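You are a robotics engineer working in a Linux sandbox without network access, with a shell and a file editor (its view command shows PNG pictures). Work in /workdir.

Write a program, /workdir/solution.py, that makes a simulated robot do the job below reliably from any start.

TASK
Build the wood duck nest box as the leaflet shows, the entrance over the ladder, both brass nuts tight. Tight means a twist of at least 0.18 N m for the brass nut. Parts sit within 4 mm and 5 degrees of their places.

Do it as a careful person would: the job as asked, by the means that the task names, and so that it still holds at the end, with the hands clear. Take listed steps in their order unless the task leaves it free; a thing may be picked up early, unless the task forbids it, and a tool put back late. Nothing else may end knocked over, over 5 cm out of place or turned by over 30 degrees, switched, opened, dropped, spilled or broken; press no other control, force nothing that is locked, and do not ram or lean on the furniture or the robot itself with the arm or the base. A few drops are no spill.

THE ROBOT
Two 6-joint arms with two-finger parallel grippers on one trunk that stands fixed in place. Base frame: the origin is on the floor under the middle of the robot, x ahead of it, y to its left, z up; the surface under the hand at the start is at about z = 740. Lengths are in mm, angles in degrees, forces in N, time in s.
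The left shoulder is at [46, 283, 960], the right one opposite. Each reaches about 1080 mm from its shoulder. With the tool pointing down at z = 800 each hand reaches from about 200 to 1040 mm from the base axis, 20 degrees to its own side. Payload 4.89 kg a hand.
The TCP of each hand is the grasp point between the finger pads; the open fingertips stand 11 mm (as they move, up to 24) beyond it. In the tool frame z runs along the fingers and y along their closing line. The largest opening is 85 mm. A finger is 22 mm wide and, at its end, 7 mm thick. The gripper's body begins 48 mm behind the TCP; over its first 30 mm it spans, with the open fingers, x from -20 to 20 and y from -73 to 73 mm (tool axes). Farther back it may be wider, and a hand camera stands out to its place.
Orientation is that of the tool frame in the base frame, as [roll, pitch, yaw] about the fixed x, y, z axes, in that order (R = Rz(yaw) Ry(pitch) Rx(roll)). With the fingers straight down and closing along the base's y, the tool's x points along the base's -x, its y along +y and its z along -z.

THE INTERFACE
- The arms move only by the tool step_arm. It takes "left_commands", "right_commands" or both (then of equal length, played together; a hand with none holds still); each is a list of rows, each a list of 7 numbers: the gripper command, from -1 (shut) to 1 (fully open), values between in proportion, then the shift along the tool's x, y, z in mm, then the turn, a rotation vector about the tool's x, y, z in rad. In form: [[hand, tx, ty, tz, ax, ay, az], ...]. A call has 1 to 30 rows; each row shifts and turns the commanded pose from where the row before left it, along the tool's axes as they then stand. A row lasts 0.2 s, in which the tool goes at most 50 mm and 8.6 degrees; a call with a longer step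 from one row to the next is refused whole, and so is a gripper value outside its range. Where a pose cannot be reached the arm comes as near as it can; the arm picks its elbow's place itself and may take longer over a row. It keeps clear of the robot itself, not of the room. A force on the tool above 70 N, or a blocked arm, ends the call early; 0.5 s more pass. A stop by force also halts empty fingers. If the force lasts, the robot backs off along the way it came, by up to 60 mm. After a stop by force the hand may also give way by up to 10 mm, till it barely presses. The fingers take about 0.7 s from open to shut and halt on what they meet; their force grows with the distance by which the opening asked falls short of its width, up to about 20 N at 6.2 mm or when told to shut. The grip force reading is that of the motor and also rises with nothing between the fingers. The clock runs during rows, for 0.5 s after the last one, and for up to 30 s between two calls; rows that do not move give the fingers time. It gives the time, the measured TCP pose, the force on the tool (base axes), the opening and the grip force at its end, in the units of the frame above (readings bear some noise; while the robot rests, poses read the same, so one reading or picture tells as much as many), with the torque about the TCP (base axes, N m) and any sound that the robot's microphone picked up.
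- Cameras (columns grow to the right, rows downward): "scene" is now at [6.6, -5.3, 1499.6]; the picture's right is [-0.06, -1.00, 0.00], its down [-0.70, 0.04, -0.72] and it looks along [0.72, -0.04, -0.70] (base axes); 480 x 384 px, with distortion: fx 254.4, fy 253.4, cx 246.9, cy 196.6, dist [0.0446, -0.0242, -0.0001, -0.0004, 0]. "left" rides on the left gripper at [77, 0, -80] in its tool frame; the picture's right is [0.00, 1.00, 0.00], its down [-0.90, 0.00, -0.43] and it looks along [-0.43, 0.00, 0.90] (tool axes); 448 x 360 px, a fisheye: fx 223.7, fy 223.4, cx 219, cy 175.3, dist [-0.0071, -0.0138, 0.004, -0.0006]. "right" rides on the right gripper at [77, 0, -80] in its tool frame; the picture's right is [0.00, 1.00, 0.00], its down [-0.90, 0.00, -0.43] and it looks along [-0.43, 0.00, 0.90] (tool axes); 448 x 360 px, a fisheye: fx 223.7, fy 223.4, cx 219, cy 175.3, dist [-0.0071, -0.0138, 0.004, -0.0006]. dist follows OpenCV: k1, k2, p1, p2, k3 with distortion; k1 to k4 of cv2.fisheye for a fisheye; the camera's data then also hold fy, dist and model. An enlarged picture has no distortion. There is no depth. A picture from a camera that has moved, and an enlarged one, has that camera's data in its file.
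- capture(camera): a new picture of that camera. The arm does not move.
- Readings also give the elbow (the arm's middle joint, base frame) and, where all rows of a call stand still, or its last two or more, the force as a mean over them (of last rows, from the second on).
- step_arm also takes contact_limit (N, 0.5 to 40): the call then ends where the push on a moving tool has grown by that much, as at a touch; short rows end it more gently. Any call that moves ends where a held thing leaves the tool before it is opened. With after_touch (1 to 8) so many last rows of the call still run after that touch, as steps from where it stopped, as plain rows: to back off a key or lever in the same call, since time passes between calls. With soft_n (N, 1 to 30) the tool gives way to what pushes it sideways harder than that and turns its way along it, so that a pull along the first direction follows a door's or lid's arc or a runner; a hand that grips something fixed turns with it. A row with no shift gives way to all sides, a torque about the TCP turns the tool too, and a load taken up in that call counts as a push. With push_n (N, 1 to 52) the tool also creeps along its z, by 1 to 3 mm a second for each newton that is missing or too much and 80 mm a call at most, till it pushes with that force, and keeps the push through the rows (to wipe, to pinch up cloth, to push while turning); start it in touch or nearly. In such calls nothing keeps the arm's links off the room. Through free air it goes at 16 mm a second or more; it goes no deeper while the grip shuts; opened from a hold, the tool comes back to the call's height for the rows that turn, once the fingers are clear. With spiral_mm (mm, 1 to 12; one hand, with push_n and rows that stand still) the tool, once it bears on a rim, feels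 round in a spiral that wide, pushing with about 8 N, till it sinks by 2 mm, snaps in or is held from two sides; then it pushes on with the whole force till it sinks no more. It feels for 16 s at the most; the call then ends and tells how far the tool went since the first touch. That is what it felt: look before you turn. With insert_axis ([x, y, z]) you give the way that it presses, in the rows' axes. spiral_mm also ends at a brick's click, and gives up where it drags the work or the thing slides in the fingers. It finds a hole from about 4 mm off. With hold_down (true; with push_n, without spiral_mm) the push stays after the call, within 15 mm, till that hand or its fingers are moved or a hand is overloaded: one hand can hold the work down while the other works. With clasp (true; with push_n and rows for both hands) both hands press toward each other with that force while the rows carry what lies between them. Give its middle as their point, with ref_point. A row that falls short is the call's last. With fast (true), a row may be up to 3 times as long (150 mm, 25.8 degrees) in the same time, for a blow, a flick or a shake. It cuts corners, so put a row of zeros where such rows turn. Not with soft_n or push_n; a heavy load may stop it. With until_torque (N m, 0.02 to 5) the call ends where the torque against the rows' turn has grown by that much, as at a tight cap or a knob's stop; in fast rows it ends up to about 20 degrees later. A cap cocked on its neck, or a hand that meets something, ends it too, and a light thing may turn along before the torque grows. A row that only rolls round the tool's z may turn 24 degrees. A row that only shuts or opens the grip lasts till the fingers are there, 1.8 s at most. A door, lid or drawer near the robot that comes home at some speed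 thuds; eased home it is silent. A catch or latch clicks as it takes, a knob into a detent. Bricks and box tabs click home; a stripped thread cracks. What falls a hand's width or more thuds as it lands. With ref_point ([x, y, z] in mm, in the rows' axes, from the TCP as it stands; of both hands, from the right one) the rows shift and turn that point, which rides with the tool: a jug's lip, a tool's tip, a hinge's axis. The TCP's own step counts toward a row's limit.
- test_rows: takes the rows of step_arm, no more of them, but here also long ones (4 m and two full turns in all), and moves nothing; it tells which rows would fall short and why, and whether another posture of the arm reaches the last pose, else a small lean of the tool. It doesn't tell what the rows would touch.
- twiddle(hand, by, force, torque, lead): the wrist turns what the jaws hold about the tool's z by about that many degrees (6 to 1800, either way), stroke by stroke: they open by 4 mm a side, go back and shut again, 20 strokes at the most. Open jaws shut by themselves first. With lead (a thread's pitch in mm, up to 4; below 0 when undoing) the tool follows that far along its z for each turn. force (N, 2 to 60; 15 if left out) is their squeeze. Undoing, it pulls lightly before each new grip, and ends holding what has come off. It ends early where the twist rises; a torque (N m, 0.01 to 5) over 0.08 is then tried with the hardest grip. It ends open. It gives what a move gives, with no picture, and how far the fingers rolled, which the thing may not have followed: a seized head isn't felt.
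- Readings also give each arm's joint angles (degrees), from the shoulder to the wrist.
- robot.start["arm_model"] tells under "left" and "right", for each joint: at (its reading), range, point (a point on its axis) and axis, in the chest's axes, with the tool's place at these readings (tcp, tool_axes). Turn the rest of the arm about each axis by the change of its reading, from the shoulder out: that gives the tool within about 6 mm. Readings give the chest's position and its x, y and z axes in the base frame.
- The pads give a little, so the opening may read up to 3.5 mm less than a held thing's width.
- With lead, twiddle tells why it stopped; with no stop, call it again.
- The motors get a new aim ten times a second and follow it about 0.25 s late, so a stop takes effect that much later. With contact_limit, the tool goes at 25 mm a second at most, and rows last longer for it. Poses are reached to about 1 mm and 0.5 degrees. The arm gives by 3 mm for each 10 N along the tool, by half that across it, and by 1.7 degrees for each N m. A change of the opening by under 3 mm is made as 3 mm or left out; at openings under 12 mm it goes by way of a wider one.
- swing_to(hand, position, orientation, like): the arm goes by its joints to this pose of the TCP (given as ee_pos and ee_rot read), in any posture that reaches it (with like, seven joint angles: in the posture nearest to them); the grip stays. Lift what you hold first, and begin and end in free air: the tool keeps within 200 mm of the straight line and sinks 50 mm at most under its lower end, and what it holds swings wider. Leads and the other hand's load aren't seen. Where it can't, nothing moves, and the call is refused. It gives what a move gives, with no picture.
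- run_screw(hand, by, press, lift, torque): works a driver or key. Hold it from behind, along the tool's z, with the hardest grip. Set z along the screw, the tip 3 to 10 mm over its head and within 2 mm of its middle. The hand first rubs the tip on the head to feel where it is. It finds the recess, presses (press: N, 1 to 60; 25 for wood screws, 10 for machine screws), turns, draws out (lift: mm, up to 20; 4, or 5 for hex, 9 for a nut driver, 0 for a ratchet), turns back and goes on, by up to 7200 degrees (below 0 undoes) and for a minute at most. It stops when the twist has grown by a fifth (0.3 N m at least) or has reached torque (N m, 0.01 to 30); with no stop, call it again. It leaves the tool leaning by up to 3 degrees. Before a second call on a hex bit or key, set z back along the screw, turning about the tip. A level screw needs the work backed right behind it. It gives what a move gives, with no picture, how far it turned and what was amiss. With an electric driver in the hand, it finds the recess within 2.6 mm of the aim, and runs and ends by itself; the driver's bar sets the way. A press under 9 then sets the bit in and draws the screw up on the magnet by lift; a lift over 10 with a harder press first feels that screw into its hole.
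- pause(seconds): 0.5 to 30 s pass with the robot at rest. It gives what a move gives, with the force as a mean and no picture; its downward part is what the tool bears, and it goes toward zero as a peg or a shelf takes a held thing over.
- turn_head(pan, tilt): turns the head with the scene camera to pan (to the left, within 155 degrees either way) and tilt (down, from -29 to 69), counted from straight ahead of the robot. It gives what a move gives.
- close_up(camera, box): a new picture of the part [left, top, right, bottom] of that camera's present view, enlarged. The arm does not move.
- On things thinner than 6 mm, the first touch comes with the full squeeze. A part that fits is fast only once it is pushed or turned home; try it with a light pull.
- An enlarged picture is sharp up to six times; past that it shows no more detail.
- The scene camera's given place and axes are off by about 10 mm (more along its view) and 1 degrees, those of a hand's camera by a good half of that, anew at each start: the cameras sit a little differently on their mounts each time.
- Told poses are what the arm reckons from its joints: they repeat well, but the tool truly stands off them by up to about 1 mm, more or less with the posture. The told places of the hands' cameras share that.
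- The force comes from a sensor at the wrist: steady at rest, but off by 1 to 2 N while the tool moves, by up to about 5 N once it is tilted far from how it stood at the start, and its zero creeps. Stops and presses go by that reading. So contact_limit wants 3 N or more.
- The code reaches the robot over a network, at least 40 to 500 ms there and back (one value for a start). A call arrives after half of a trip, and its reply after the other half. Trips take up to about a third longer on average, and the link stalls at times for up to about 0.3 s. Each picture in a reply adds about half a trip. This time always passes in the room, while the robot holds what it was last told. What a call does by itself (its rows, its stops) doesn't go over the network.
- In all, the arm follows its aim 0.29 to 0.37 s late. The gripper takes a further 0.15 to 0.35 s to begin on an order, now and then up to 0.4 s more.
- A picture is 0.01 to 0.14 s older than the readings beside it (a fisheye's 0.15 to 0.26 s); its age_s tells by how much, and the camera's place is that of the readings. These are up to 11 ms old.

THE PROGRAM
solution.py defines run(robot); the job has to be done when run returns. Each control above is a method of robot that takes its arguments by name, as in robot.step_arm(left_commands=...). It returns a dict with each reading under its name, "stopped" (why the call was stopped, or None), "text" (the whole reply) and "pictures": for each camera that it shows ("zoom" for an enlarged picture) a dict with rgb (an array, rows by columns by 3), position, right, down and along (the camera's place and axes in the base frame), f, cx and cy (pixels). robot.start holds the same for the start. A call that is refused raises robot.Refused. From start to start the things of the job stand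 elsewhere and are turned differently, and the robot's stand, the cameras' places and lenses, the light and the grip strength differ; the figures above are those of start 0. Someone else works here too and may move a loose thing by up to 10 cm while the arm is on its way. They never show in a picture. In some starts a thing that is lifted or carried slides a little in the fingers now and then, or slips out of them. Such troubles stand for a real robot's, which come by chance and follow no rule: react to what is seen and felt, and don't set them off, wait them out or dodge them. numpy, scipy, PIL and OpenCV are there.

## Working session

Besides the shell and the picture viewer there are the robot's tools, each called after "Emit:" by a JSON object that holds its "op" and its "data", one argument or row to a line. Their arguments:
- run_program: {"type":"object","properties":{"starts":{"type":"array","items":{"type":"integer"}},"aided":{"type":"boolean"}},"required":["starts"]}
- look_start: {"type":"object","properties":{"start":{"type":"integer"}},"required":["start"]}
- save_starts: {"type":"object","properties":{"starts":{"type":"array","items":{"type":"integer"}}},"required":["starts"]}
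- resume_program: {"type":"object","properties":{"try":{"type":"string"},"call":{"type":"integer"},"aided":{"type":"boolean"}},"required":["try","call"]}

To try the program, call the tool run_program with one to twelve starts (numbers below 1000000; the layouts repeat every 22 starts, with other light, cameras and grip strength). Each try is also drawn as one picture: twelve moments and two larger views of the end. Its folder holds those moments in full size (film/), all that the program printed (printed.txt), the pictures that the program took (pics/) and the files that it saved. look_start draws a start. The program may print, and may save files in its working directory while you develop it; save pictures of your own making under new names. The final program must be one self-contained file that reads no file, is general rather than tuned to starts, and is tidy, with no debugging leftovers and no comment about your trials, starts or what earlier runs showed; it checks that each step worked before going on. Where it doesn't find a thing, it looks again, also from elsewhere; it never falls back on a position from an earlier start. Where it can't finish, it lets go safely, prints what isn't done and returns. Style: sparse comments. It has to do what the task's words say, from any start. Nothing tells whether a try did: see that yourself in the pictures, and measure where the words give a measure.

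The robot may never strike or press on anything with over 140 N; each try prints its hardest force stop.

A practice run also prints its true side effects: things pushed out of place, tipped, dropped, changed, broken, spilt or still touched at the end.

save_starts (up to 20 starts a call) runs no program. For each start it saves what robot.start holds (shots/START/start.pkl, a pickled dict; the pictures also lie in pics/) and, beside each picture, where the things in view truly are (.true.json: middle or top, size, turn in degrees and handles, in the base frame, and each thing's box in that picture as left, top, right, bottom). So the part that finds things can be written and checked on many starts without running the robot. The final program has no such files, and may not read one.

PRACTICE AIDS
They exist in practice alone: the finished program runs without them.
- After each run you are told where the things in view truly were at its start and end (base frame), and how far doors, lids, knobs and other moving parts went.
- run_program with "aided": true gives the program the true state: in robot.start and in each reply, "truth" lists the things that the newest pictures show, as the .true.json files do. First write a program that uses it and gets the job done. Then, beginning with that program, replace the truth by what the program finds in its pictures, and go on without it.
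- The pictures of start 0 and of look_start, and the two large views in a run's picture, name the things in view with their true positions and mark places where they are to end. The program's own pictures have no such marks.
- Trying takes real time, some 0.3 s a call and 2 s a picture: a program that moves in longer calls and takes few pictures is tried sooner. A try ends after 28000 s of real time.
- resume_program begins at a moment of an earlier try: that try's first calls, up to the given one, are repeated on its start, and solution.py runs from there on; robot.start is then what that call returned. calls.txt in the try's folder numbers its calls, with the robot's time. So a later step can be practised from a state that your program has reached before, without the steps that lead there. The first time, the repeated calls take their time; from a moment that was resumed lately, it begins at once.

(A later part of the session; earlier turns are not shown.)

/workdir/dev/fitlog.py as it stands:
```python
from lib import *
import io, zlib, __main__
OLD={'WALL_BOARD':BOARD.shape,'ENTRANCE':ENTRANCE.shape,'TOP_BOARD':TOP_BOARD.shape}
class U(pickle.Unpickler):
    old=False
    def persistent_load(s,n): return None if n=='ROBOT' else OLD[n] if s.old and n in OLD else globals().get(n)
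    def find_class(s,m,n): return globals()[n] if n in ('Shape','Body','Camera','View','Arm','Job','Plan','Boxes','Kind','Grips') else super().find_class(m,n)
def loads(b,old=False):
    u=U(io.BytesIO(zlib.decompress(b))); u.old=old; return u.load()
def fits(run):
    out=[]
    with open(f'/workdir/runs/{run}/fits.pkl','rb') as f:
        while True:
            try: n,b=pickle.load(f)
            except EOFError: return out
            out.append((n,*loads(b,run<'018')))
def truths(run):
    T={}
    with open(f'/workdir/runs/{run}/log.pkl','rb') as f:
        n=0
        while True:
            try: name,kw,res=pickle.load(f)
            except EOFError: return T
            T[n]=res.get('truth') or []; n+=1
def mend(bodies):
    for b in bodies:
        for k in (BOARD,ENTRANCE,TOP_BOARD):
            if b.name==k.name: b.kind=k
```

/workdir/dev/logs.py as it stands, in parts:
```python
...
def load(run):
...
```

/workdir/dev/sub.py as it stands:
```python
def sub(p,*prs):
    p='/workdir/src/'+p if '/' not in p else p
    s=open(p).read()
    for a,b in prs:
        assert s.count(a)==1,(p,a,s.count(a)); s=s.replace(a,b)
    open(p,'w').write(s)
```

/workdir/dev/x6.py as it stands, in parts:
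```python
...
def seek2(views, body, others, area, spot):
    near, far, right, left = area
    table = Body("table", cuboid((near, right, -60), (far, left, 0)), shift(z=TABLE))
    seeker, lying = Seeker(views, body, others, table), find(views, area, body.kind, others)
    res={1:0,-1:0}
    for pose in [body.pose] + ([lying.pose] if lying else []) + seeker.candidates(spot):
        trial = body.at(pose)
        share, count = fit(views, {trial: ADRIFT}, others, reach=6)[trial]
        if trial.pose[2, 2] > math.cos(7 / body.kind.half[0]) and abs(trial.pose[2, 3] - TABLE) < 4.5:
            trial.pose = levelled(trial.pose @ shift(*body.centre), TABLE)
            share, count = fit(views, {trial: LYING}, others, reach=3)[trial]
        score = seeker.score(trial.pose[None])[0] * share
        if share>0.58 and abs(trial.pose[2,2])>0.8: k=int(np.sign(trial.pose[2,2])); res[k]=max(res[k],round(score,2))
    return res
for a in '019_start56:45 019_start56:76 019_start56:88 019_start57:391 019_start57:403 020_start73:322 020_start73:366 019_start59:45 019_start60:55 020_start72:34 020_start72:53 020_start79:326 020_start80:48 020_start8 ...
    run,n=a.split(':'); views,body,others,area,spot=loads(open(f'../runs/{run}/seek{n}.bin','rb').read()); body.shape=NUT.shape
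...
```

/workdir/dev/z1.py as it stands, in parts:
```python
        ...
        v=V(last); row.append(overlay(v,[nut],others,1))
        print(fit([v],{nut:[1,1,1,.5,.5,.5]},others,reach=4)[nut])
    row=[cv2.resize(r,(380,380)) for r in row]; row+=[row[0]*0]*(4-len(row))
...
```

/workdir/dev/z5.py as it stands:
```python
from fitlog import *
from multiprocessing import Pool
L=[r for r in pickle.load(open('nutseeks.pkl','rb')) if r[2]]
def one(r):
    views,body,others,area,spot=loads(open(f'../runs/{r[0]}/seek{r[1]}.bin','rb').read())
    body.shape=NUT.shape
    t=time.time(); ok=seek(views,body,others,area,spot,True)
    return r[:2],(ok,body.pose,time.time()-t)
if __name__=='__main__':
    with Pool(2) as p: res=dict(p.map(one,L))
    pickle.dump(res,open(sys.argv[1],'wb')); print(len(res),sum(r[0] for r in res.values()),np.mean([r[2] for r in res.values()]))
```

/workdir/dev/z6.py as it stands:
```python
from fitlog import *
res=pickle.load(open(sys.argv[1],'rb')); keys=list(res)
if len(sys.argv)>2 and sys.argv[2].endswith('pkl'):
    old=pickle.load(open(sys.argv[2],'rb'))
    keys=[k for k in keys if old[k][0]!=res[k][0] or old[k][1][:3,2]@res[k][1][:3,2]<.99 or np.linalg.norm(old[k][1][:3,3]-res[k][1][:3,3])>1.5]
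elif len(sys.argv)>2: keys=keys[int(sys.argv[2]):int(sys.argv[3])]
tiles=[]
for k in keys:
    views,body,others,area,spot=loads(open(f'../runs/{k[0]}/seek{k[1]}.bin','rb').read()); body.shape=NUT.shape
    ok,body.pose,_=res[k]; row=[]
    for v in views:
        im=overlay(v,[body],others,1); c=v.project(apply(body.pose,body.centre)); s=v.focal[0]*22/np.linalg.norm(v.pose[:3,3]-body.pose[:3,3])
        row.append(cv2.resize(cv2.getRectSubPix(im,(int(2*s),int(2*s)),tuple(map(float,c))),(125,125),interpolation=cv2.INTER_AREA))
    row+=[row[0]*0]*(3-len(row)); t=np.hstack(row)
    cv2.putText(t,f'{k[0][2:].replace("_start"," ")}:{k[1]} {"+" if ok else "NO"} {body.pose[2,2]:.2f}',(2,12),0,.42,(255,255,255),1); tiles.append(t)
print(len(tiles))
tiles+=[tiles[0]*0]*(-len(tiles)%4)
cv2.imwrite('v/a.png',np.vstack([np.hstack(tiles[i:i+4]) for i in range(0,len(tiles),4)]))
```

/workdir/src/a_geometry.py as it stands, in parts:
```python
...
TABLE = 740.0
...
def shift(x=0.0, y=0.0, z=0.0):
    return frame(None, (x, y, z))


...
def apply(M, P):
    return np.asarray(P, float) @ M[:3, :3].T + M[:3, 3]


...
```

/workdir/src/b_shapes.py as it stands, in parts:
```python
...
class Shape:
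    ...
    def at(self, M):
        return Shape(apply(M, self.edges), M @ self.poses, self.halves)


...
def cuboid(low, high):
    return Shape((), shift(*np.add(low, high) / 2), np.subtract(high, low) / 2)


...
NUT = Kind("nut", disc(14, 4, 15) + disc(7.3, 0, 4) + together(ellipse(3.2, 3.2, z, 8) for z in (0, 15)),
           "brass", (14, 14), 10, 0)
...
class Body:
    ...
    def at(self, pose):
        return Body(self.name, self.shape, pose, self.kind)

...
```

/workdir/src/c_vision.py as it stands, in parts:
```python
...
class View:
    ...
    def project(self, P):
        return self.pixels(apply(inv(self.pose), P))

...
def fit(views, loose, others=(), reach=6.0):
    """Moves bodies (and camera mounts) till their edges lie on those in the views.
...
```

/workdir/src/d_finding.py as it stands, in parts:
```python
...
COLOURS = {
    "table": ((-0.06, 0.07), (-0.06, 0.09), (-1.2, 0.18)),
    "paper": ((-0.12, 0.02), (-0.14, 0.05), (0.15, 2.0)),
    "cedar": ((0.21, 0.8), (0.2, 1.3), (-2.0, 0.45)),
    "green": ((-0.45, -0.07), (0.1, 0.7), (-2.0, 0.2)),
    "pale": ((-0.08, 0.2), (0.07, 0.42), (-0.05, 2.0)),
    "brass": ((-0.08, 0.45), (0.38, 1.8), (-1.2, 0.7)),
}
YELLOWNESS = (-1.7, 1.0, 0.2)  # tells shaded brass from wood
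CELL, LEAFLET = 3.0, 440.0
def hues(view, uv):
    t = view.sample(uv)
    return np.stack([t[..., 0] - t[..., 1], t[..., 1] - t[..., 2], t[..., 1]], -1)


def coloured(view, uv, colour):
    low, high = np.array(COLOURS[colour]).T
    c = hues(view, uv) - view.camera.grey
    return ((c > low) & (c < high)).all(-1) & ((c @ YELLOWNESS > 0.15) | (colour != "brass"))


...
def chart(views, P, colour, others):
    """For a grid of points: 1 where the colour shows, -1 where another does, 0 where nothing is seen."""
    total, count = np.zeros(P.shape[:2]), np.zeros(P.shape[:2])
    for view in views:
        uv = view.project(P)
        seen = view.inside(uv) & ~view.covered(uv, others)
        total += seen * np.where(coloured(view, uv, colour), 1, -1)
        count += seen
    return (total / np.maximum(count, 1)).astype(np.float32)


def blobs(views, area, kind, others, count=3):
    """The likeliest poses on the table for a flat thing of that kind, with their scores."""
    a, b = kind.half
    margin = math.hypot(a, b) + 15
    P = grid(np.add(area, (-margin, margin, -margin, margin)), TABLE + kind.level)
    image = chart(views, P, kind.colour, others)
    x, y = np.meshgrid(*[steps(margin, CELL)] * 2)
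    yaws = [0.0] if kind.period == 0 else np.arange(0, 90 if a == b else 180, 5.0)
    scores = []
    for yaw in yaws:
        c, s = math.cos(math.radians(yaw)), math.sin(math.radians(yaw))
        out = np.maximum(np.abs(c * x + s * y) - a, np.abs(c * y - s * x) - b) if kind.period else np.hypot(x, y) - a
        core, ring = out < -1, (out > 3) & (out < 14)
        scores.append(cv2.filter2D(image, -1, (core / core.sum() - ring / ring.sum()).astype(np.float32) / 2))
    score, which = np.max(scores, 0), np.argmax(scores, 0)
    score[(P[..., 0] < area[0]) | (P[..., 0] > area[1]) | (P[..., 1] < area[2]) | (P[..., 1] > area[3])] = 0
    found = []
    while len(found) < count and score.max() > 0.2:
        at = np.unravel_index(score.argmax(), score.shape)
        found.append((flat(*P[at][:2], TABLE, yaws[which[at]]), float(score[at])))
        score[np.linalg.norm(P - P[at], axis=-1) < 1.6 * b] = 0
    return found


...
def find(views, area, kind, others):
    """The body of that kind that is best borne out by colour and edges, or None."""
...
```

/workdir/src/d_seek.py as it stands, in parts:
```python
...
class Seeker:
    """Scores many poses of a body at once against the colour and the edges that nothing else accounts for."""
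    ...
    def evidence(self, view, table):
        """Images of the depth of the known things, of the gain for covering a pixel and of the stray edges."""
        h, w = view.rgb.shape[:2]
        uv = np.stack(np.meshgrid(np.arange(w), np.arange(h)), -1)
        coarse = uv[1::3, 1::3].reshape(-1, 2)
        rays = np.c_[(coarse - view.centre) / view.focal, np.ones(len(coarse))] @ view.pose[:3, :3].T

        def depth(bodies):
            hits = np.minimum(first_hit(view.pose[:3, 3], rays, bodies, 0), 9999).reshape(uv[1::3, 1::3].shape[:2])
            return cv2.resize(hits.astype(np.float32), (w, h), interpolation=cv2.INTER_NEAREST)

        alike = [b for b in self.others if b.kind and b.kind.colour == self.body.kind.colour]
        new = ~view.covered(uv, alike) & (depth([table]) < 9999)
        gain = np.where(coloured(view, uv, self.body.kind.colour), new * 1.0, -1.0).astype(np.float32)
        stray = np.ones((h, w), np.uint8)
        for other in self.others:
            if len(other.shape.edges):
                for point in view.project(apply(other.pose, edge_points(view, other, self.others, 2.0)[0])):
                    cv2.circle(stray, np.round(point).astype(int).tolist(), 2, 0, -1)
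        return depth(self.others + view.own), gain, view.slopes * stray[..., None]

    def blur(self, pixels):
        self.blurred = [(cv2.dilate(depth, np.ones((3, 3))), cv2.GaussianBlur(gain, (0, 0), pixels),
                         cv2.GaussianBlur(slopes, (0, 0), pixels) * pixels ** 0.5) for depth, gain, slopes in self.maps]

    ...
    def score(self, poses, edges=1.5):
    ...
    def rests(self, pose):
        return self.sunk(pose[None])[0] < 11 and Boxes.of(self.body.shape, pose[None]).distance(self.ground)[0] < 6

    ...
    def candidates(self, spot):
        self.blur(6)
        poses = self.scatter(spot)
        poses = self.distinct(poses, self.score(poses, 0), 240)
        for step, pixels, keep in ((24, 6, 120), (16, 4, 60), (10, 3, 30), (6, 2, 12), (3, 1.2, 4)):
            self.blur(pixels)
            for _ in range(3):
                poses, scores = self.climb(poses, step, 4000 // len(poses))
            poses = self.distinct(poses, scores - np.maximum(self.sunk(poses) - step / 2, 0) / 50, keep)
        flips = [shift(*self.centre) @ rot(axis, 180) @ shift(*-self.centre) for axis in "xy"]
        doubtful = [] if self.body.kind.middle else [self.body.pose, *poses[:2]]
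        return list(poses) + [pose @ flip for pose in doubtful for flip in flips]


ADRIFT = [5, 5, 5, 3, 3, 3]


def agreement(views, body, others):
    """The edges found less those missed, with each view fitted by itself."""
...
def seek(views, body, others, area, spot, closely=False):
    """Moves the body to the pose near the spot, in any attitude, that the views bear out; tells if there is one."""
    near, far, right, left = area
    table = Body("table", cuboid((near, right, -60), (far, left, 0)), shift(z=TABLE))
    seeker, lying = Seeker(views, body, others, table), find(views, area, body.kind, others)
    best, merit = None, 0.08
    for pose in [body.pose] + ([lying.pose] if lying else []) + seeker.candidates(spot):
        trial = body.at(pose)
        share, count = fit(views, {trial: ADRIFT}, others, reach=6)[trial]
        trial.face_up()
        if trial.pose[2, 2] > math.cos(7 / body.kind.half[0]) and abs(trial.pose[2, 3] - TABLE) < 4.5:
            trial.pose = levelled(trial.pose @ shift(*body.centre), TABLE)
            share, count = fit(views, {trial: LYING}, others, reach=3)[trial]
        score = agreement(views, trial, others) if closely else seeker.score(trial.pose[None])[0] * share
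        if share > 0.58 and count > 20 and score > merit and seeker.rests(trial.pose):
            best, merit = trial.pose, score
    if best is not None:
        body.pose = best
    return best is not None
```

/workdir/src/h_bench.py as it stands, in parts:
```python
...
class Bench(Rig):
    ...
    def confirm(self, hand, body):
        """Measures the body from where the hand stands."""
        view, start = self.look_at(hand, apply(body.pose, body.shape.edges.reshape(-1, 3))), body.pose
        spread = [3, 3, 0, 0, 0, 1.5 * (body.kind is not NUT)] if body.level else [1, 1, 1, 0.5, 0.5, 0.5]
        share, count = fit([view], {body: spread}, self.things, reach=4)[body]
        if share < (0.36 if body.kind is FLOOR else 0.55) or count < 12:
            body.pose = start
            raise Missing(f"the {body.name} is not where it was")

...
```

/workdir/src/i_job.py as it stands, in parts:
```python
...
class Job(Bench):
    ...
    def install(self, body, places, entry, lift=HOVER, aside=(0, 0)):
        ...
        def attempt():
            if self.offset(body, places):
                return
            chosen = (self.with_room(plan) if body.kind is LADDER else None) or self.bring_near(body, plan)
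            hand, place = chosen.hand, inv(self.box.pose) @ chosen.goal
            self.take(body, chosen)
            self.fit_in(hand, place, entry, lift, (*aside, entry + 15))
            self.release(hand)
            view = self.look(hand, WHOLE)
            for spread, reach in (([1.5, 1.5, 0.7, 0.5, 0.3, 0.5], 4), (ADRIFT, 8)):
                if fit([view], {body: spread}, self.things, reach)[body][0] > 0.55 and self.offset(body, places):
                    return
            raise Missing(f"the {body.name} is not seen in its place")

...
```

View /workdir/dev/v/b.png

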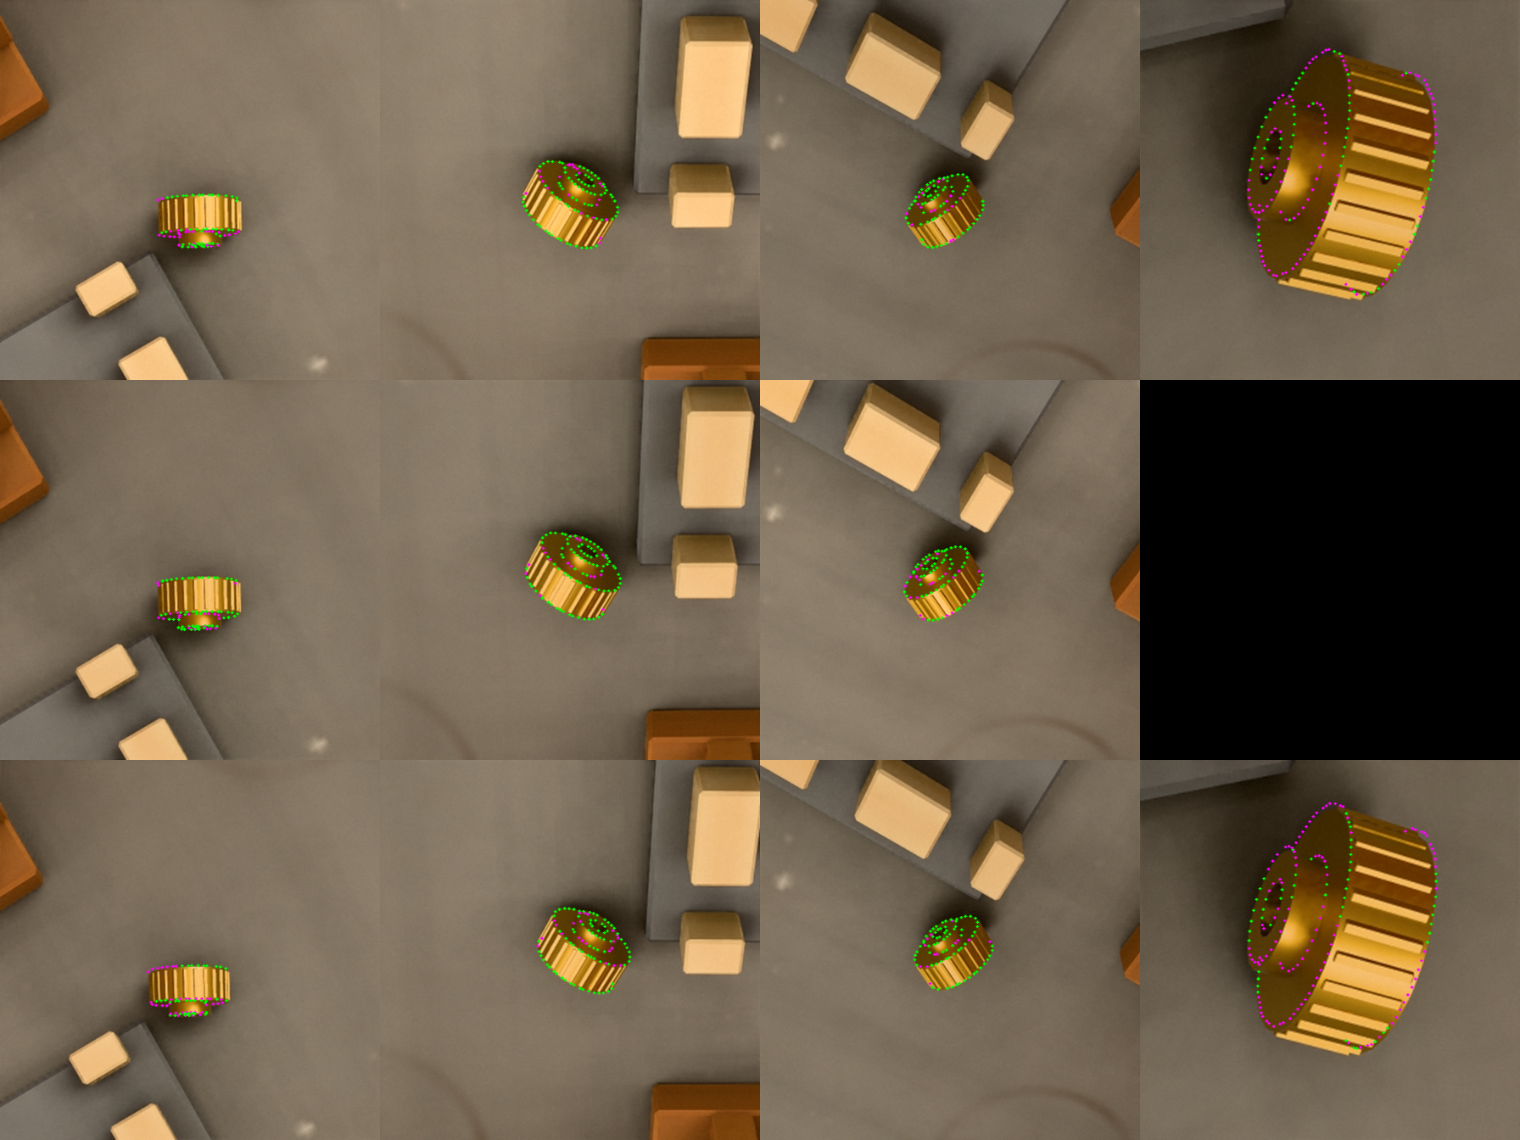

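View /workdir/dev/v/a.png

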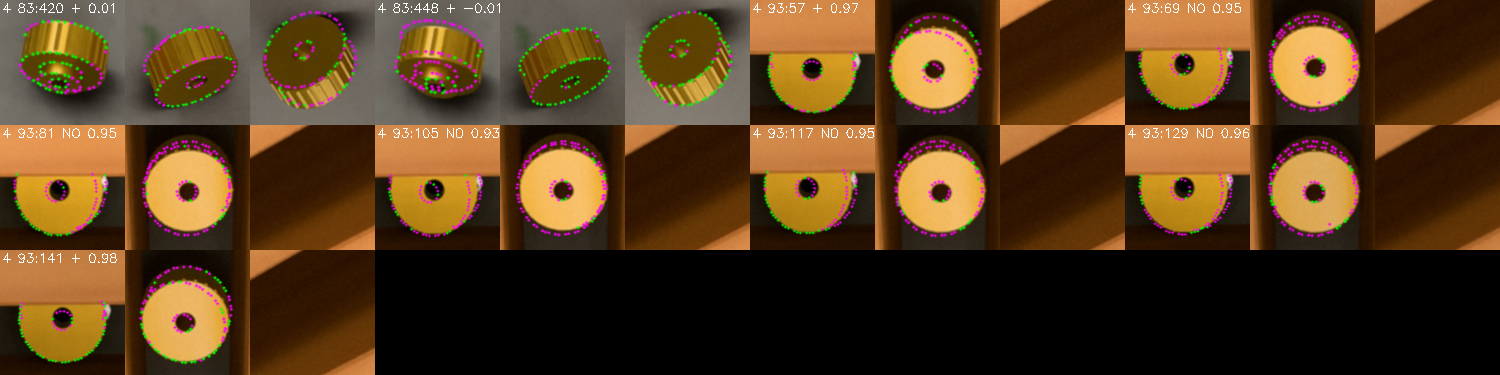

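```bash
cd /workdir/dev; grep -n ADRIFT ../src/*.py; cat > /tmp/e1.py <<'EOF'
from sub import sub
sub('d_seek.py',
('''ADRIFT = [5, 5, 5, 3, 3, 3]
''','''def adrift(body, slack=5.0):
    """Spreads for a fit in which any point of the body may be off by about slack."""
    turn = math.degrees(1.3 * slack / body.kind.half[0])
    return [slack] * 3 + [turn, turn, turn * (body.kind is not NUT)]
'''),
('{trial: ADRIFT}','{trial: adrift(body)}'))
sub('i_job.py',('(ADRIFT, 8)','(adrift(body), 8)'))
sub('h_bench.py',('if body.level else [1, 1, 1, 0.5, 0.5, 0.5]','if body.level else adrift(body, 1)'))
EOF
PYTHONPATH=. python /tmp/e1.py; sed -i 's/{nut:\[1,1,1,.5,.5,.5\]}/{nut:adrift(nut,1)}/' z1.py; python z1.py; OMP_NUM_THREADS=1 OPENBLAS_NUM_THREADS=1 python z5.py n_new.pkl; python z6.py n_new.pkl n_old.pkl
```

```text
../src/d_seek.py:136:ADRIFT = [5, 5, 5, 3, 3, 3]
../src/d_seek.py:157:        share, count = fit(views, {trial: ADRIFT}, others, reach=6)[trial]
../src/i_job.py:335:            for spread, reach in (([1.5, 1.5, 0.7, 0.5, 0.3, 0.5], 4), (ADRIFT, 8)):
[ 729.87 -333.17 1187.53]
[ 739.09 -334.23  740.  ] [ 0.3  -0.07 12.89  0.22 -0.04 -0.08]
True [ 832.87 -183.99  755.24] [0.47 0.88 0.01] 4.554774522781372
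(0.8816568047337278, 169)
True [ 832.82 -183.81  754.79] [0.47 0.88 0.  ] 4.623120546340942
True [ 832.8  -183.86  755.22] [0.48 0.88 0.01] 4.573444128036499
(0.9156626506024096, 166)
71 69 6.1590423583984375
5
```

View /workdir/dev/v/a.png

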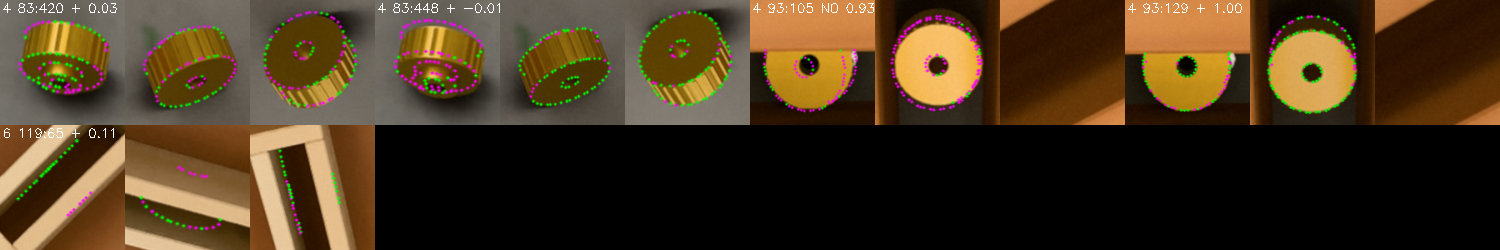

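```bash
cd /workdir/dev; grep -n -A4 "def levelled" ../src/a_geometry.py; cat > z9.py <<'EOF'
from fitlog import *
res=pickle.load(open('n_new.pkl','rb'))
for k,(ok,pose,_) in res.items():
    views,body,others,area,spot=loads(open(f'../runs/{k[0]}/seek{k[1]}.bin','rb').read()); body.shape=NUT.shape; body.pose=pose
    near, far, right, left = area
    S=Seeker(views,body,others,Body("table", cuboid((near, right, -60), (far, left, 0)), shift(z=TABLE))); S.blur(1.2)
    print(f"{k[0][-3:]}:{k[1]}{'+' if ok else '-'} c{S.score(pose[None],0)[0]:.2f} s{S.score(pose[None])[0]:.2f} a{agreement(views,body,others):.2f}",end=' | ')
EOF
python z9.py
```

```text
49:def levelled(M, z):
50-    return flat(*M[:2, 3], z, yaw_of(M))
51-
52-
53-def inv(M):
t72:34+ c-0.36 s0.29 a0.27 | t72:53+ c0.26 s0.81 a0.27 | t73:322+ c0.49 s1.29 a0.35 | t73:366+ c0.47 s1.04 a0.27 | t79:326+ c1.12 s1.80 a0.26 | t80:48+ c-0.07 s0.36 a0.19 | t81:49+ c0.99 s1.58 a0.28 | t73:323+ c0.30 s0.91 a0.27 | t82:115- c-0.65 s-0.64 a0.00 | t83:56+ c0.98 s1.77 a0.33 | t83:420+ c1.03 s1.72 a0.23 | t83:434+ c1.07 s1.71 a0.20 | t83:448+ c0.90 s1.52 a0.24 | t85:41+ c-0.25 s0.32 a0.29 | t85:76+ c0.48 s1.15 a0.31 | t85:88+ c0.47 s1.19 a0.31 | t85:100+ c0.49 s1.21 a0.32 | t85:112+ c0.47 s1.16 a0.32 | t85:124+ c0.40 s1.12 a0.32 | t85:136+ c0.39 s1.07 a0.31 | t85:148+ c0.41 s1.08 a0.32 | t85:160+ c0.50 s1.23 a0.32 | t85:495+ c0.74 s1.67 a0.25 | t88:42+ c1.09 s1.64 a0.28 | t89:54+ c0.26 s0.78 a0.27 | t89:76+ c0.44 s1.20 a0.33 | t90:411+ c0.62 s1.15 a0.25 | t92:34+ c-0.19 s0.32 a0.27 | t93:57+ c0.50 s0.79 a0.16 | t93:69+ c0.44 s0.67 a0.17 | t93:81+ c0.44 s0.69 a0.16 | t93:93+ c0.44 s0.74 a0.16 | t93:105- c0.38 s0.53 a0.05 | t93:117+ c0.47 s0.74 a0.16 | t93:129+ c0.41 s0.68 a0.16 | t93:141+ c0.31 s0.61 a0.16 | t94:45+ c1.11 s1.80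 a0.27 | 102:49+ c0.54 s0.91 a0.13 | 102:61+ c0.57 s0.91 a0.13 | 102:73+ c0.57 s0.90 a0.13 | 102:85+ c0.58 s0.92 a0.13 | 102:404+ c0.40 s1.02 a0.27 | 107:448+ c0.97 s1.76 a0.32 | 107:468+ c0.96 s1.72 a0.31 | t98:54+ c0.99 s1.53 a0.28 | t99:472+ c0.34 s1.02 a0.27 | 110:45+ c1.04 s1.86 a0.34 | 110:57+ c0.93 s1.73 a0.34 | 110:69+ c1.02 s1.84 a0.34 | 110:81+ c0.90 s1.73 a0.35 | 111:45+ c0.53 s1.19 a0.27 | 113:45+ c1.09 s1.73 a0.31 | 113:69+ c0.76 s1.53 a0.24 | 114:44+ c0.39 s1.03 a0.25 | 115:44+ c0.23 s0.65 a0.26 | 116:45+ c0.49 s1.25 a0.34 | 116:57+ c0.50 s1.23 a0.34 | 116:69+ c0.50 s1.23 a0.34 | 116:81+ c0.51 s1.29 a0.35 | 117:45+ c0.41 s1.03 a0.32 | 117:59+ c0.52 s1.23 a0.32 | 117:73+ c0.44 s1.08 a0.32 | 117:87+ c0.45 s1.11 a0.32 | 118:44+ c0.50 s1.22 a0.34 | 118:56+ c0.46 s1.17 a0.33 | 118:68+ c0.40 s1.12 a0.33 | 118:80+ c0.40 s1.11 a0.34 | 119:65+ c-0.29 s-0.17 a0.08 | 120:45+ c-0.01 s0.37 a0.20 | 120:65+ c0.33 s0.88 a0.28 | 128:44+ c1.01 s1.69 a0.26 | 
```

```bash
cd /workdir/dev; cat > /tmp/e1.py <<'EOF'
from sub import sub
sub('d_seek.py',
('''        doubtful = [] if self.body.kind.middle else [self.body.pose, *poses[:2]]
        return list(poses) + [pose @ flip for pose in doubtful for flip in flips]
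''','''        doubtful = [] if self.body.kind.middle else [self.body.pose, *poses[:2]]
        upright = [shift(*apply(poses[0], self.centre) - self.centre)] if self.body.kind is NUT else []
        return list(poses) + upright + [pose @ flip for pose in doubtful for flip in flips]
'''),
('''        score = agreement(views, trial, others) if closely else seeker.score(trial.pose[None])[0] * share
        if share > 0.58''','''        score = seeker.score(trial.pose[None])[0] * share
        if closely and score > 0:
            score = agreement(views, trial, others)
        if share > 0.58'''))
EOF
PYTHONPATH=. python /tmp/e1.py; export OMP_NUM_THREADS=1 OPENBLAS_NUM_THREADS=1; python z5.py n_new.pkl; python z6.py n_new.pkl n_old.pkl; cp v/a.png v/b.png
sed 's/if r\[2\]\]/if not r[2]]/; s/spot,True)/spot,False)/' z5.py > z5w.py; timeout 400 python z5w.py w_new.pkl
```

```text
71 68 6.492533378198114
4
Still running in the background as job /tmp/bash_jobs.1000/cd5d8ca4542d (pid 12454).
```

View /workdir/dev/v/b.png

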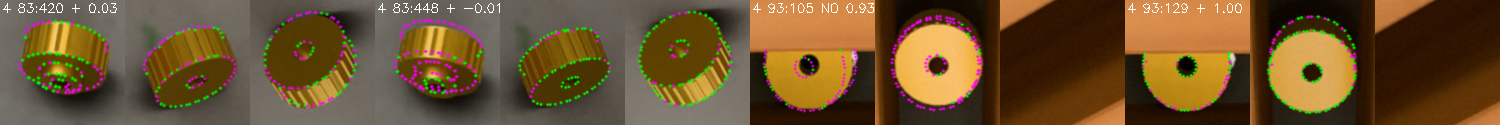

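```bash
cd /workdir/dev; cat /tmp/bash_jobs.1000/cd5d8ca4542d/stdout; cat > z10.py <<'EOF'
from fitlog import *
res=pickle.load(open('w_new.pkl','rb'))
for r in pickle.load(open('nutseeks.pkl','rb')):
    if not r[2] and res[r[:2]][0]!=r[3]: print(r,res[r[:2]][0],res[r[:2]][1][:3,3])
views,body,others,area,spot=loads(open(f'../runs/024_start93/seek105.bin','rb').read()); body.shape=NUT.shape
near, far, right, left = area
S=Seeker(views,body,others,Body("table", cuboid((near, right, -60), (far, left, 0)), shift(z=TABLE)))
for pose in [body.pose]+S.candidates(spot):
    tr=body.at(pose); r=fit(views,{tr:adrift(body)},others,reach=6)[tr]
    print(apply(pose,body.centre),pose[:3,2],'->',apply(tr.pose,body.centre),tr.pose[:3,2],np.round(r,2),round(agreement(views,tr,others),2),S.rests(tr.pose),S.score(tr.pose[None]))
print(pickle.load(open('n_old.pkl','rb'))['024_start93',105][1]@shift(z=7.5))
EOF
python z10.py
```

```text
71 68 6.492533378198114
4
122 74 5.826929328871555
('020_start73', 351, np.False_, False, '[-0.00 -0.00 1.00]') True [ 680.83 -105.79 1173.22]
('024_start82', 49, np.False_, False, '[-0.00 0.00 1.00]') True [700.79 291.88 740.  ]
('024_start82', 55, np.False_, False, '[-0.00 0.00 1.00]') True [702.47 291.27 745.99]
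('024_start82', 61, np.False_, False, '[-0.00 0.00 1.00]') True [699.67 292.22 740.  ]
('024_start82', 109, np.False_, True, '[-0.03 -0.33 0.94]') False [705.01  82.72 740.  ]
('024_start85', 28, np.False_, False, '[0.00 0.00 1.00]') True [ 793.3  -160.71  740.  ]
('025_start102', 37, np.False_, False, '[-0.00 -0.00 1.00]') True [844.62 185.73 740.  ]
('026_start118', 38, np.False_, True, '[-0.00 0.00 1.00]') False [658.43 184.05 740.  ]
('026_start119', 59, np.False_, True, '[-0.90 -0.22 -0.37]') False [639.39 202.07 740.  ]
[ 730.11 -176.73  760.36] [-0.36 -0.09  0.93] -> [ 730.31 -176.22  761.91] [-0.32 -0.05  0.95] [  0.58 170.  ] 0.04 True [0.63]
[ 734.84 -176.61  754.78] [-0.05 -0.33  0.94] -> [ 732.03 -175.89  755.79] [ 0.17 -0.45  0.88] [  0.32 133.  ] -0.04 True [0.86]
[ 733.13 -177.06  758.03] [-0.04 -0.3   0.95] -> [ 730.14 -176.15  761.08] [-0.22 -0.11  0.97] [  0.54 164.  ] 0.08 True [0.65]
[ 729.39 -175.6   761.57] [ 0.29 -0.39  0.87] -> [ 728.96 -175.46  762.33] [ 0.34 -0.35  0.87] [  0.43 148.  ] 0.0 True [0.78]
[ 728.64 -175.53  761.54] [ 0.37 -0.29  0.88] -> [ 728.63 -175.52  762.56] [ 0.39 -0.29  0.88] [  0.44 149.  ] -0.01 True [0.8]
[ 734.84 -176.61  754.78] [0. 0. 1.] -> [ 733.88 -176.91  755.64] [-0.44  0.05  0.9 ] [  0.51 174.  ] 0.05 True [0.43]
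[ 730.11 -176.73  760.36] [ 0.36  0.09 -0.93] -> [ 729.04 -176.36  762.08] [ 0.07  0.04 -1.  ] [  0.4 257. ] 0.04 True [0.71]
[ 730.11 -176.73  760.36] [ 0.36  0.09 -0.93] -> [ 729.28 -176.54  760.73] [ 0.04  0.   -1.  ] [  0.5 256. ] 0.05 True [0.44]
[ 734.84 -176.61  754.78] [ 0.05  0.33 -0.94] -> [ 734.47 -177.04  752.63] [-0.05  0.2  -0.98] [  0.35 211.  ] -0.05 True [0.51]
[ 734.84 -176.61  754.78] [ 0.05  0.33 -0.94] -> [ 734.81 -177.22  753.44] [-0.1   0.31 -0.94] [  0.32 216.  ] -0.06 True [0.26]
[ 733.13 -177.06  758.03] [ 0.04  0.3  -0.95] -> [ 732.46 -177.38  757.15] [-0.16  0.25 -0.96] [  0.28 228.  ] -0.07 True [0.43]
[ 733.13 -177.06  758.03] [ 0.04  0.3  -0.95] -> [ 732.48 -177.34  757.19] [-0.16  0.25 -0.95] [  0.25 232.  ] -0.07 True [0.12]
[[  -0.87    0.5    -0.02  728.93]
 [  -0.5    -0.87   -0.05 -176.33]
 [  -0.04   -0.03    1.    757.72]
 [   0.      0.      0.      1.  ]]
```

```bash
cd /workdir/dev; cat > z10.py <<'EOF'
from fitlog import *
views,body,others,area,spot=loads(open(f'../runs/026_start118/seek38.bin','rb').read()); body.shape=NUT.shape
near, far, right, left = area
S=Seeker(views,body,others,Body("table", cuboid((near, right, -60), (far, left, 0)), shift(z=TABLE)))
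print(find(views,area,NUT,others), blobs(views,area,NUT,others))
for pose in [body.pose]+S.candidates(spot):
    tr=body.at(pose); r=fit(views,{tr:adrift(body)},others,reach=6)[tr]
    print(apply(pose,body.centre),pose[:3,2],'->',apply(tr.pose,body.centre),tr.pose[:3,2],np.round(r,2),round(agreement(views,tr,others),2),S.rests(tr.pose),S.score(tr.pose[None]))
p=pickle.load(open('n_old.pkl','rb'))['026_start118',44][1]; print(p@shift(z=7.5))
body.pose=p; row=[]
for v in views:
    c=v.project(apply(body.pose,body.centre)); h,w=v.rgb.shape[:2]; uv=np.stack(np.meshgrid(np.arange(w),np.arange(h)),-1)
    im=v.rgb[...,::-1].copy(); m=im.copy(); m[coloured(v,uv,'brass')]=(0,255,0)
    row.append(np.vstack([cv2.resize(cv2.getRectSubPix(i,(80,80),tuple(map(float,c))),(320,320),interpolation=cv2.INTER_NEAREST) for i in (im,m)]))
cv2.imwrite('v/a.png',np.hstack(row))
EOF
python z10.py
```

```text
None [(array([[  1.  ,   0.  ,   0.  , 625.91],
       [  0.  ,   1.  ,   0.  , 385.5 ],
       [  0.  ,   0.  ,   1.  , 740.  ],
       [  0.  ,   0.  ,   0.  ,   1.  ]]), 0.38482677936553955), (array([[  1.  ,   0.  ,   0.  , 982.91],
       [  0.  ,   1.  ,   0.  , 190.5 ],
       [  0.  ,   0.  ,   1.  , 740.  ],
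       [  0.  ,   0.  ,   0.  ,   1.  ]]), 0.377282053232193), (array([[   1.  ,    0.  ,    0.  , 1018.91],
       [   0.  ,    1.  ,    0.  ,  103.5 ],
       [   0.  ,    0.  ,    1.  ,  740.  ],
       [   0.  ,    0.  ,    0.  ,    1.  ]]), 0.35795456171035767)]
[658.43 184.05 747.5 ] [-0. -0.  1.] -> [658.95 186.13 746.56] [0.   0.07 1.  ] [ 0.12 57.  ] -0.04 True [-1.46]
[886.5  343.91 949.5 ] [-0.45 -0.79  0.42] -> [885.3  345.06 950.37] [-0.52 -0.77  0.38] [0.83 6.  ] 0.0 False [0.07]
[504.58 481.45 880.73] [-0.76  0.57 -0.31] -> [504.58 481.43 880.67] [-0.76  0.57 -0.31] [1. 1.] 0.0 False [0.09]
[605.51 446.41 898.18] [-0.76  0.56 -0.32] -> [605.42 445.82 897.06] [-0.76  0.55 -0.35] [1. 2.] 0.0 False [0.06]
[901.43 236.39 965.37] [-0.48  0.8   0.37] -> [901.43 236.39 965.37] [-0.48  0.8   0.37] [0. 0.] 0.0 False [0.05]
[886.5  343.91 949.5 ] [0. 0. 1.] -> [886.5  343.91 949.5 ] [0. 0. 1.] [0. 0.] 0.0 False [0.01]
[658.43 184.05 747.5 ] [ 0.  0. -1.] -> [658.   185.64 746.84] [-0.03  0.09 -1.  ] [ 0.04 89.  ] -0.07 True [-1.19]
[658.43 184.05 747.5 ] [ 0.  0. -1.] -> [658.12 185.26 746.98] [-0.02  0.08 -1.  ] [ 0.07 91.  ] -0.07 True [-1.17]
[886.5  343.91 949.5 ] [ 0.45  0.79 -0.42] -> [884.92 345.26 950.17] [ 0.39  0.8  -0.45] [1. 6.] 0.0 False [0.02]
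[886.5  343.91 949.5 ] [ 0.45  0.79 -0.42] -> [886.36 344.75 950.86] [ 0.47  0.79 -0.39] [0.67 6.  ] 0.0 False [-0.04]
[504.58 481.45 880.73] [ 0.76 -0.57  0.31] -> [504.35 481.04 880.32] [ 0.74 -0.61  0.28] [1. 2.] 0.0 False [0.01]
[504.58 481.45 880.73] [ 0.76 -0.57  0.31] -> [504.23 480.92 880.25] [ 0.74 -0.62  0.27] [1. 2.] 0.0 False [0.04]
[[  1.    -0.01   0.01 781.12]
 [ -0.01  -1.     0.   202.93]
 [  0.01  -0.    -1.   748.37]
 [  0.     0.     0.     1.  ]]
```

View /workdir/dev/v/a.png

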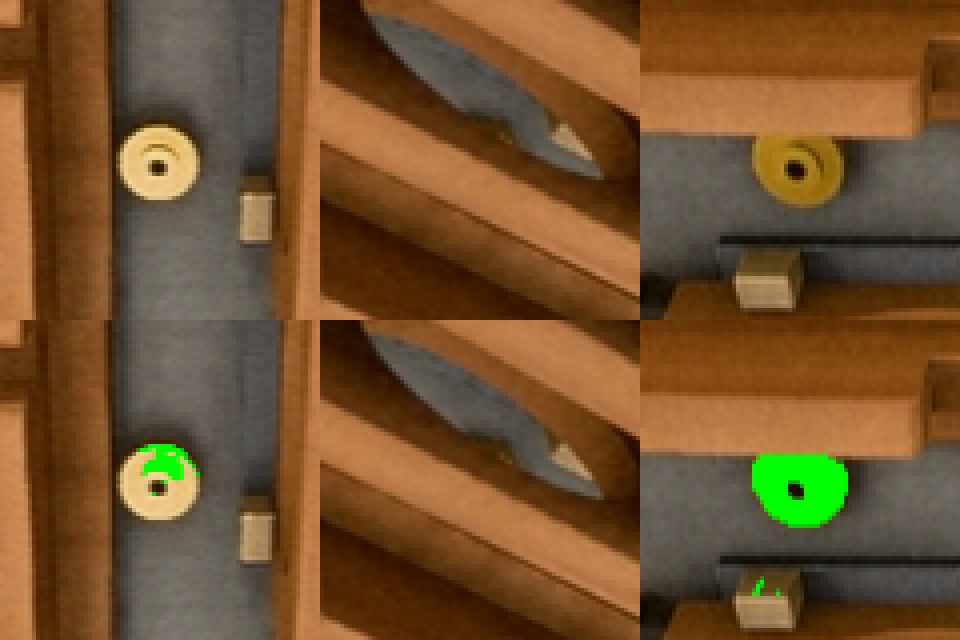

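```bash
cd /workdir/dev; grep -n "coloured" ../src/*.py; cat > /tmp/e1.py <<'EOF'
from sub import sub
sub('d_finding.py',
('''    "brass": ((-0.08, 0.45), (0.38, 1.8), (-1.2, 0.7)),
''','''    "brass": ((-0.08, 0.45), (0.38, 1.8), (-1.2, 0.7)),
    "glare": ((-0.02, 0.2), (0.1, 0.45), (0.2, 2.0)),
'''),
('''def coloured(view, uv, colour):
    low, high = np.array(COLOURS[colour]).T
    c = hues(view, uv) - view.camera.grey
    return ((c > low) & (c < high)).all(-1) & ((c @ YELLOWNESS > 0.15) | (colour != "brass"))
''','''def tint(view, uv, colour):
    """1 where the colour shows, -1 where another does, 0 where glare may hide that of brass."""
    c = hues(view, uv) - view.camera.grey

    def shows(name):
        low, high = np.array(COLOURS[name]).T
        return ((c > low) & (c < high)).all(-1)

    if colour == "brass":
        return np.where(shows(colour) & (c @ YELLOWNESS > 0.15), 1, shows("glare") - 1)
    return np.where(shows(colour), 1, -1)
'''),
('''        total += seen * np.where(coloured(view, uv, colour), 1, -1)
''','''        total += seen * tint(view, uv, colour)
'''),
('''        core, ring = out < -1, (out > 3) & (out < 14)
        scores.append(cv2.filter2D(image, -1, (core / core.sum() - ring / ring.sum()).astype(np.float32) / 2))
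''','''        core, ring = (cv2.filter2D(image, -1, mask / mask.sum()) for mask in (out < -1, (out > 3) & (out < 14)))
        scores.append((core - ring) / 2 * (core > 0.05))
'''))
sub('d_seek.py',
('''np.where(coloured(view, uv, self.body.kind.colour), new * 1.0, -1.0).astype''','''np.minimum(tint(view, uv, self.body.kind.colour), new).astype'''))
EOF
PYTHONPATH=. python /tmp/e1.py; python z10.py | head -12; cat t_survey.py y1.py y2.py y8.py t_seek.py
```

```text
../src/d_finding.py:23:def coloured(view, uv, colour):
../src/d_finding.py:53:        total += seen * np.where(coloured(view, uv, colour), 1, -1)
../src/d_seek.py:52:        gain = np.where(coloured(view, uv, self.body.kind.colour), new * 1.0, -1.0).astype(np.float32)
<lib.Body object at 0x7f71c8466120> [(array([[  1.  ,   0.  ,   0.  , 781.91],
       [  0.  ,   1.  ,   0.  , 205.5 ],
       [  0.  ,   0.  ,   1.  , 740.  ],
       [  0.  ,   0.  ,   0.  ,   1.  ]]), 0.5376303791999817)]
[658.43 184.05 747.5 ] [-0. -0.  1.] -> [658.95 186.13 746.56] [0.   0.07 1.  ] [ 0.12 57.  ] -0.04 True [-1.46]
[464.17 250.74 886.77] [-0.5   0.3   0.82] -> [462.86 250.24 886.56] [-0.59  0.28  0.75] [0.78 9.  ] 0.0 False [-0.01]
[ 574.67  367.22 1058.7 ] [-0.2   0.87  0.45] -> [ 574.55  367.62 1058.41] [-0.19  0.88  0.43] [ 1. 18.] 0.02 False [0.03]
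[725.2    9.36 901.12] [-0.35  0.82  0.45] -> [726.19   8.28 901.59] [-0.31  0.84  0.45] [ 0.54 13.  ] 0.01 False [0.03]
[ 590.23  205.73 1063.27] [-0.55 -0.69 -0.47] -> [ 590.07  205.82 1063.09] [-0.58 -0.64 -0.5 ] [ 1. 14.] 0.02 False [0.03]
[464.17 250.74 886.77] [0. 0. 1.] -> [464.17 251.15 886.92] [0.02 0.06 1.  ] [0.57 7.  ] -0.0 False [-0.11]
[658.43 184.05 747.5 ] [ 0.  0. -1.] -> [658.   185.64 746.84] [-0.03  0.09 -1.  ] [ 0.04 89.  ] -0.07 True [-1.19]
[658.43 184.05 747.5 ] [ 0.  0. -1.] -> [658.12 185.26 746.98] [-0.02  0.08 -1.  ] [ 0.07 91.  ] -0.07 True [-1.17]
"""replays the survey of recorded runs: t_survey.py RUNGLOB... [-v]"""
from fitlog import *
import os
from multiprocessing import Pool
def survey_views(run):
    f=open(f'/workdir/runs/{run}/log.pkl','rb'); out=[]; start=None; state=None
    while len(out)<11:
        name,kw,res=pickle.load(f)
        for p in (res.get('pictures') or {}).values(): p['rgb']=cv2.imdecode(p['rgb'],1)
        start=start or res
        if 'left_ee_pos' in res: state=res
        if name in('capture','close_up'): out.append((kw['camera'],list(res['pictures'].values())[0],state))
    return start,out
class R: Refused=KeyError
V='-v' in sys.argv
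_cal=calibrate; _fit=fit
def calibrate(views,body,spread,**k):
    s=body.pose; r=_cal(views,body,spread,**k)
    if V: print(' cal',views[0].camera.name,s[:3,3],'->',body.pose[:3,3],round(yaw_of(body.pose),1),untwist(views[0].camera.pose))
    return r
def fit(views,loose,*a,**k):
    r=_fit(views,loose,*a,**k)
    if V:
        for b in r:
            if 'rack' in b.name: print('   fit',len(views),b.pose[:3,3],untwist(b.pose)[3:],np.round(r[b],2))
    return r
import lib; lib.calibrate=calibrate; lib.fit=fit
def one(run):
    start,P=survey_views(run); r=R(); r.start=start
    job=Job(r); job.go=lambda *a,**k:None; job.park=lambda h:None
    def look(name,box=None):
        c,p,job.state=P.pop(0); assert c==name
        return View(p,job.cameras[name],job.gap(name))
    job.look=look
    def search(body,around): print(run,'NOT FOUND',body.name); return body
    job.search=search
    t=time.time()
    try: job.survey()
    except Failed as e: return f'{run} FAILED {e}'
    T={t['name']:t for t in start['truth']}; ly=T['entrance board']['centre'][1]-203
    err=[job.racks[h].pose[:2,3]-(740,ly+335*SIDE[h]) for h in HANDS]
    fl=job.parts(FLOOR)[0].pose[:2,3]-T['nest box floor']['centre'][:2]
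    return f"{run} racks {err[0].round(1)} {yaw_of(job.racks['left'].pose):.1f} {err[1].round(1)} {yaw_of(job.racks['right'].pose):.1f} floor {fl.round(1)} {time.time()-t:.0f}s"
if __name__=='__main__':
    runs=[os.path.basename(r) for g in sys.argv[1:] if g[0]!='-' for r in sorted(glob.glob('/workdir/runs/'+g))]
    with Pool(2) as p:
        for s in p.imap(one,runs): print(s,flush=True)
DEBUG=True
from fitlog import *
run=sys.argv[1]
with open(f'/workdir/runs/{run}/log.pkl','rb') as f:
    n=0
    while True:
        try: name,kw,res=pickle.load(f)
        except EOFError: break
        if int(sys.argv[2])<=n<=int(sys.argv[3]):
            h='left' if 'left_commands' in kw or kw.get('hand')=='left' or kw.get('camera')=='left' else 'right'
            rows=kw.get(h+'_commands')
            print(n,name,h,len(rows) if rows is not None else '', rows[-1][0] if rows is not None else '',{k:v for k,v in kw.items() if 'commands' not in k},res.get(h+'_ee_pos'),res.get(h+'_ee_rot'),res.get(h+'_wrist_force'),res.get(h+'_finger_gap'),res.get('stopped'))
            for t in res.get('truth') or []:
                if any(w in t['name'] for w in sys.argv[4:]): print('      ',t['name'],t['centre'],t['yaw'],t['tilt'])
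        n+=1
DEBUG=True
from fitlog import *
run=sys.argv[1]; ns=[int(a) for a in sys.argv[2:]]
ims=[]
for n,views,loose,others,reach in fits(run):
    if n in ns:
        r=fit(views,loose,others,reach); print(n,{b.name:r[b] for b in r})
        im=overlay(views[0],[b for b in loose if isinstance(b,Body)],others,1); ims.append(cv2.resize(im,(448,448)))
ims+=[ims[0]*0]*(-len(ims)%3)
cv2.imwrite('v/a.png',np.vstack([np.hstack(ims[i:i+3]) for i in range(0,len(ims),3)]))
import sys; ARGS2=sys.argv[1:]; sys.argv=['x']
from t_redo import *
def gname(g): return next(k for k,v in vars(sys.modules['lib']).items() if v is g)
for a in ARGS2:
    run,k,n=a.split(':'); job,b,views=at_seek(run,int(k),int(n))
    obstacles=job.obstacles([b,job.table])
    print(a,b.pose[:3,3],[ (t.name,t.pose[:2,3].round().tolist()) for t in job.things if 'board' not in t.name])
    for g in HOLDS[b.name]:
        for h in HANDS:
            c=g.costs+job.access(h,b.pose@g.poses,HOVER,g.opening,obstacles,1)
            ok=np.where(c<np.inf)[0]; ok=ok[np.argsort(c[ok])]
            print('  ',gname(g),h,len(ok),'of',len(c),[((b.pose@g.poses[i])[:3,3].round().tolist(),(b.pose@g.poses[i])[:3,2].round(2).tolist()) for i in ok[:3]])
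    print('  places standing',len(job.places(b,either_side_up(b.kind))),'flat',len(job.places(b,tipped(b.kind))))
"""t_seek.py GLOB : replays the saved seeks and compares with the truth"""
from fitlog import *
from multiprocessing import Pool
import functools
TR=functools.lru_cache(2)(truths)
def one(f):
    run=f.split('/')[-2]; n=int(f.split('seek')[1][:-4])
    views,body,others,area,spot=loads(open(f,'rb').read())
    old=[l for l in open(f'../runs/{run}/printed.txt') if l.startswith(f'{n:4d}   SEEK')]
    body.shape=body.kind.shape
    t=time.time(); ok=seek(views,body,others,area,spot)
    mid=apply(body.pose,body.centre)
    was='True' in old[0]; m=np.array(old[0].split('middle [')[1].split(']')[0].split(),float); z=np.array(old[0].split(' z [')[1].split(']')[0].split(),float)
    bad=ok!=was or ok and (np.linalg.norm((m-mid)[:2])>3 or z@body.pose[:3,2]<.97)
    return bad,f"{run} {n} {body.name} {ok} was {was} mid {mid.round()} z {body.pose[:3,2].round(2)} was {m.round()} {z} {time.time()-t:.0f}s"
if __name__=='__main__':
    fs=[f for f in sorted(glob.glob(f'../runs/{sys.argv[1]}/seek*.bin')) if not any(x in f for x in ('018_start47','018_start55','018_start50'))]
    with Pool(2) as p: res=p.map(one,fs,4)
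    for bad,r in res:
        if bad or '-v' in sys.argv: print(r)
    print(sum(not b for b,_ in res),'of',len(res))Traceback (most recent call last):
  File "/workdir/dev/z10.py", line 13, in <module>
    im=v.rgb[...,::-1].copy(); m=im.copy(); m[coloured(v,uv,'brass')]=(0,255,0)
                                              ^^^^^^^^
NameError: name 'coloured' is not defined
```

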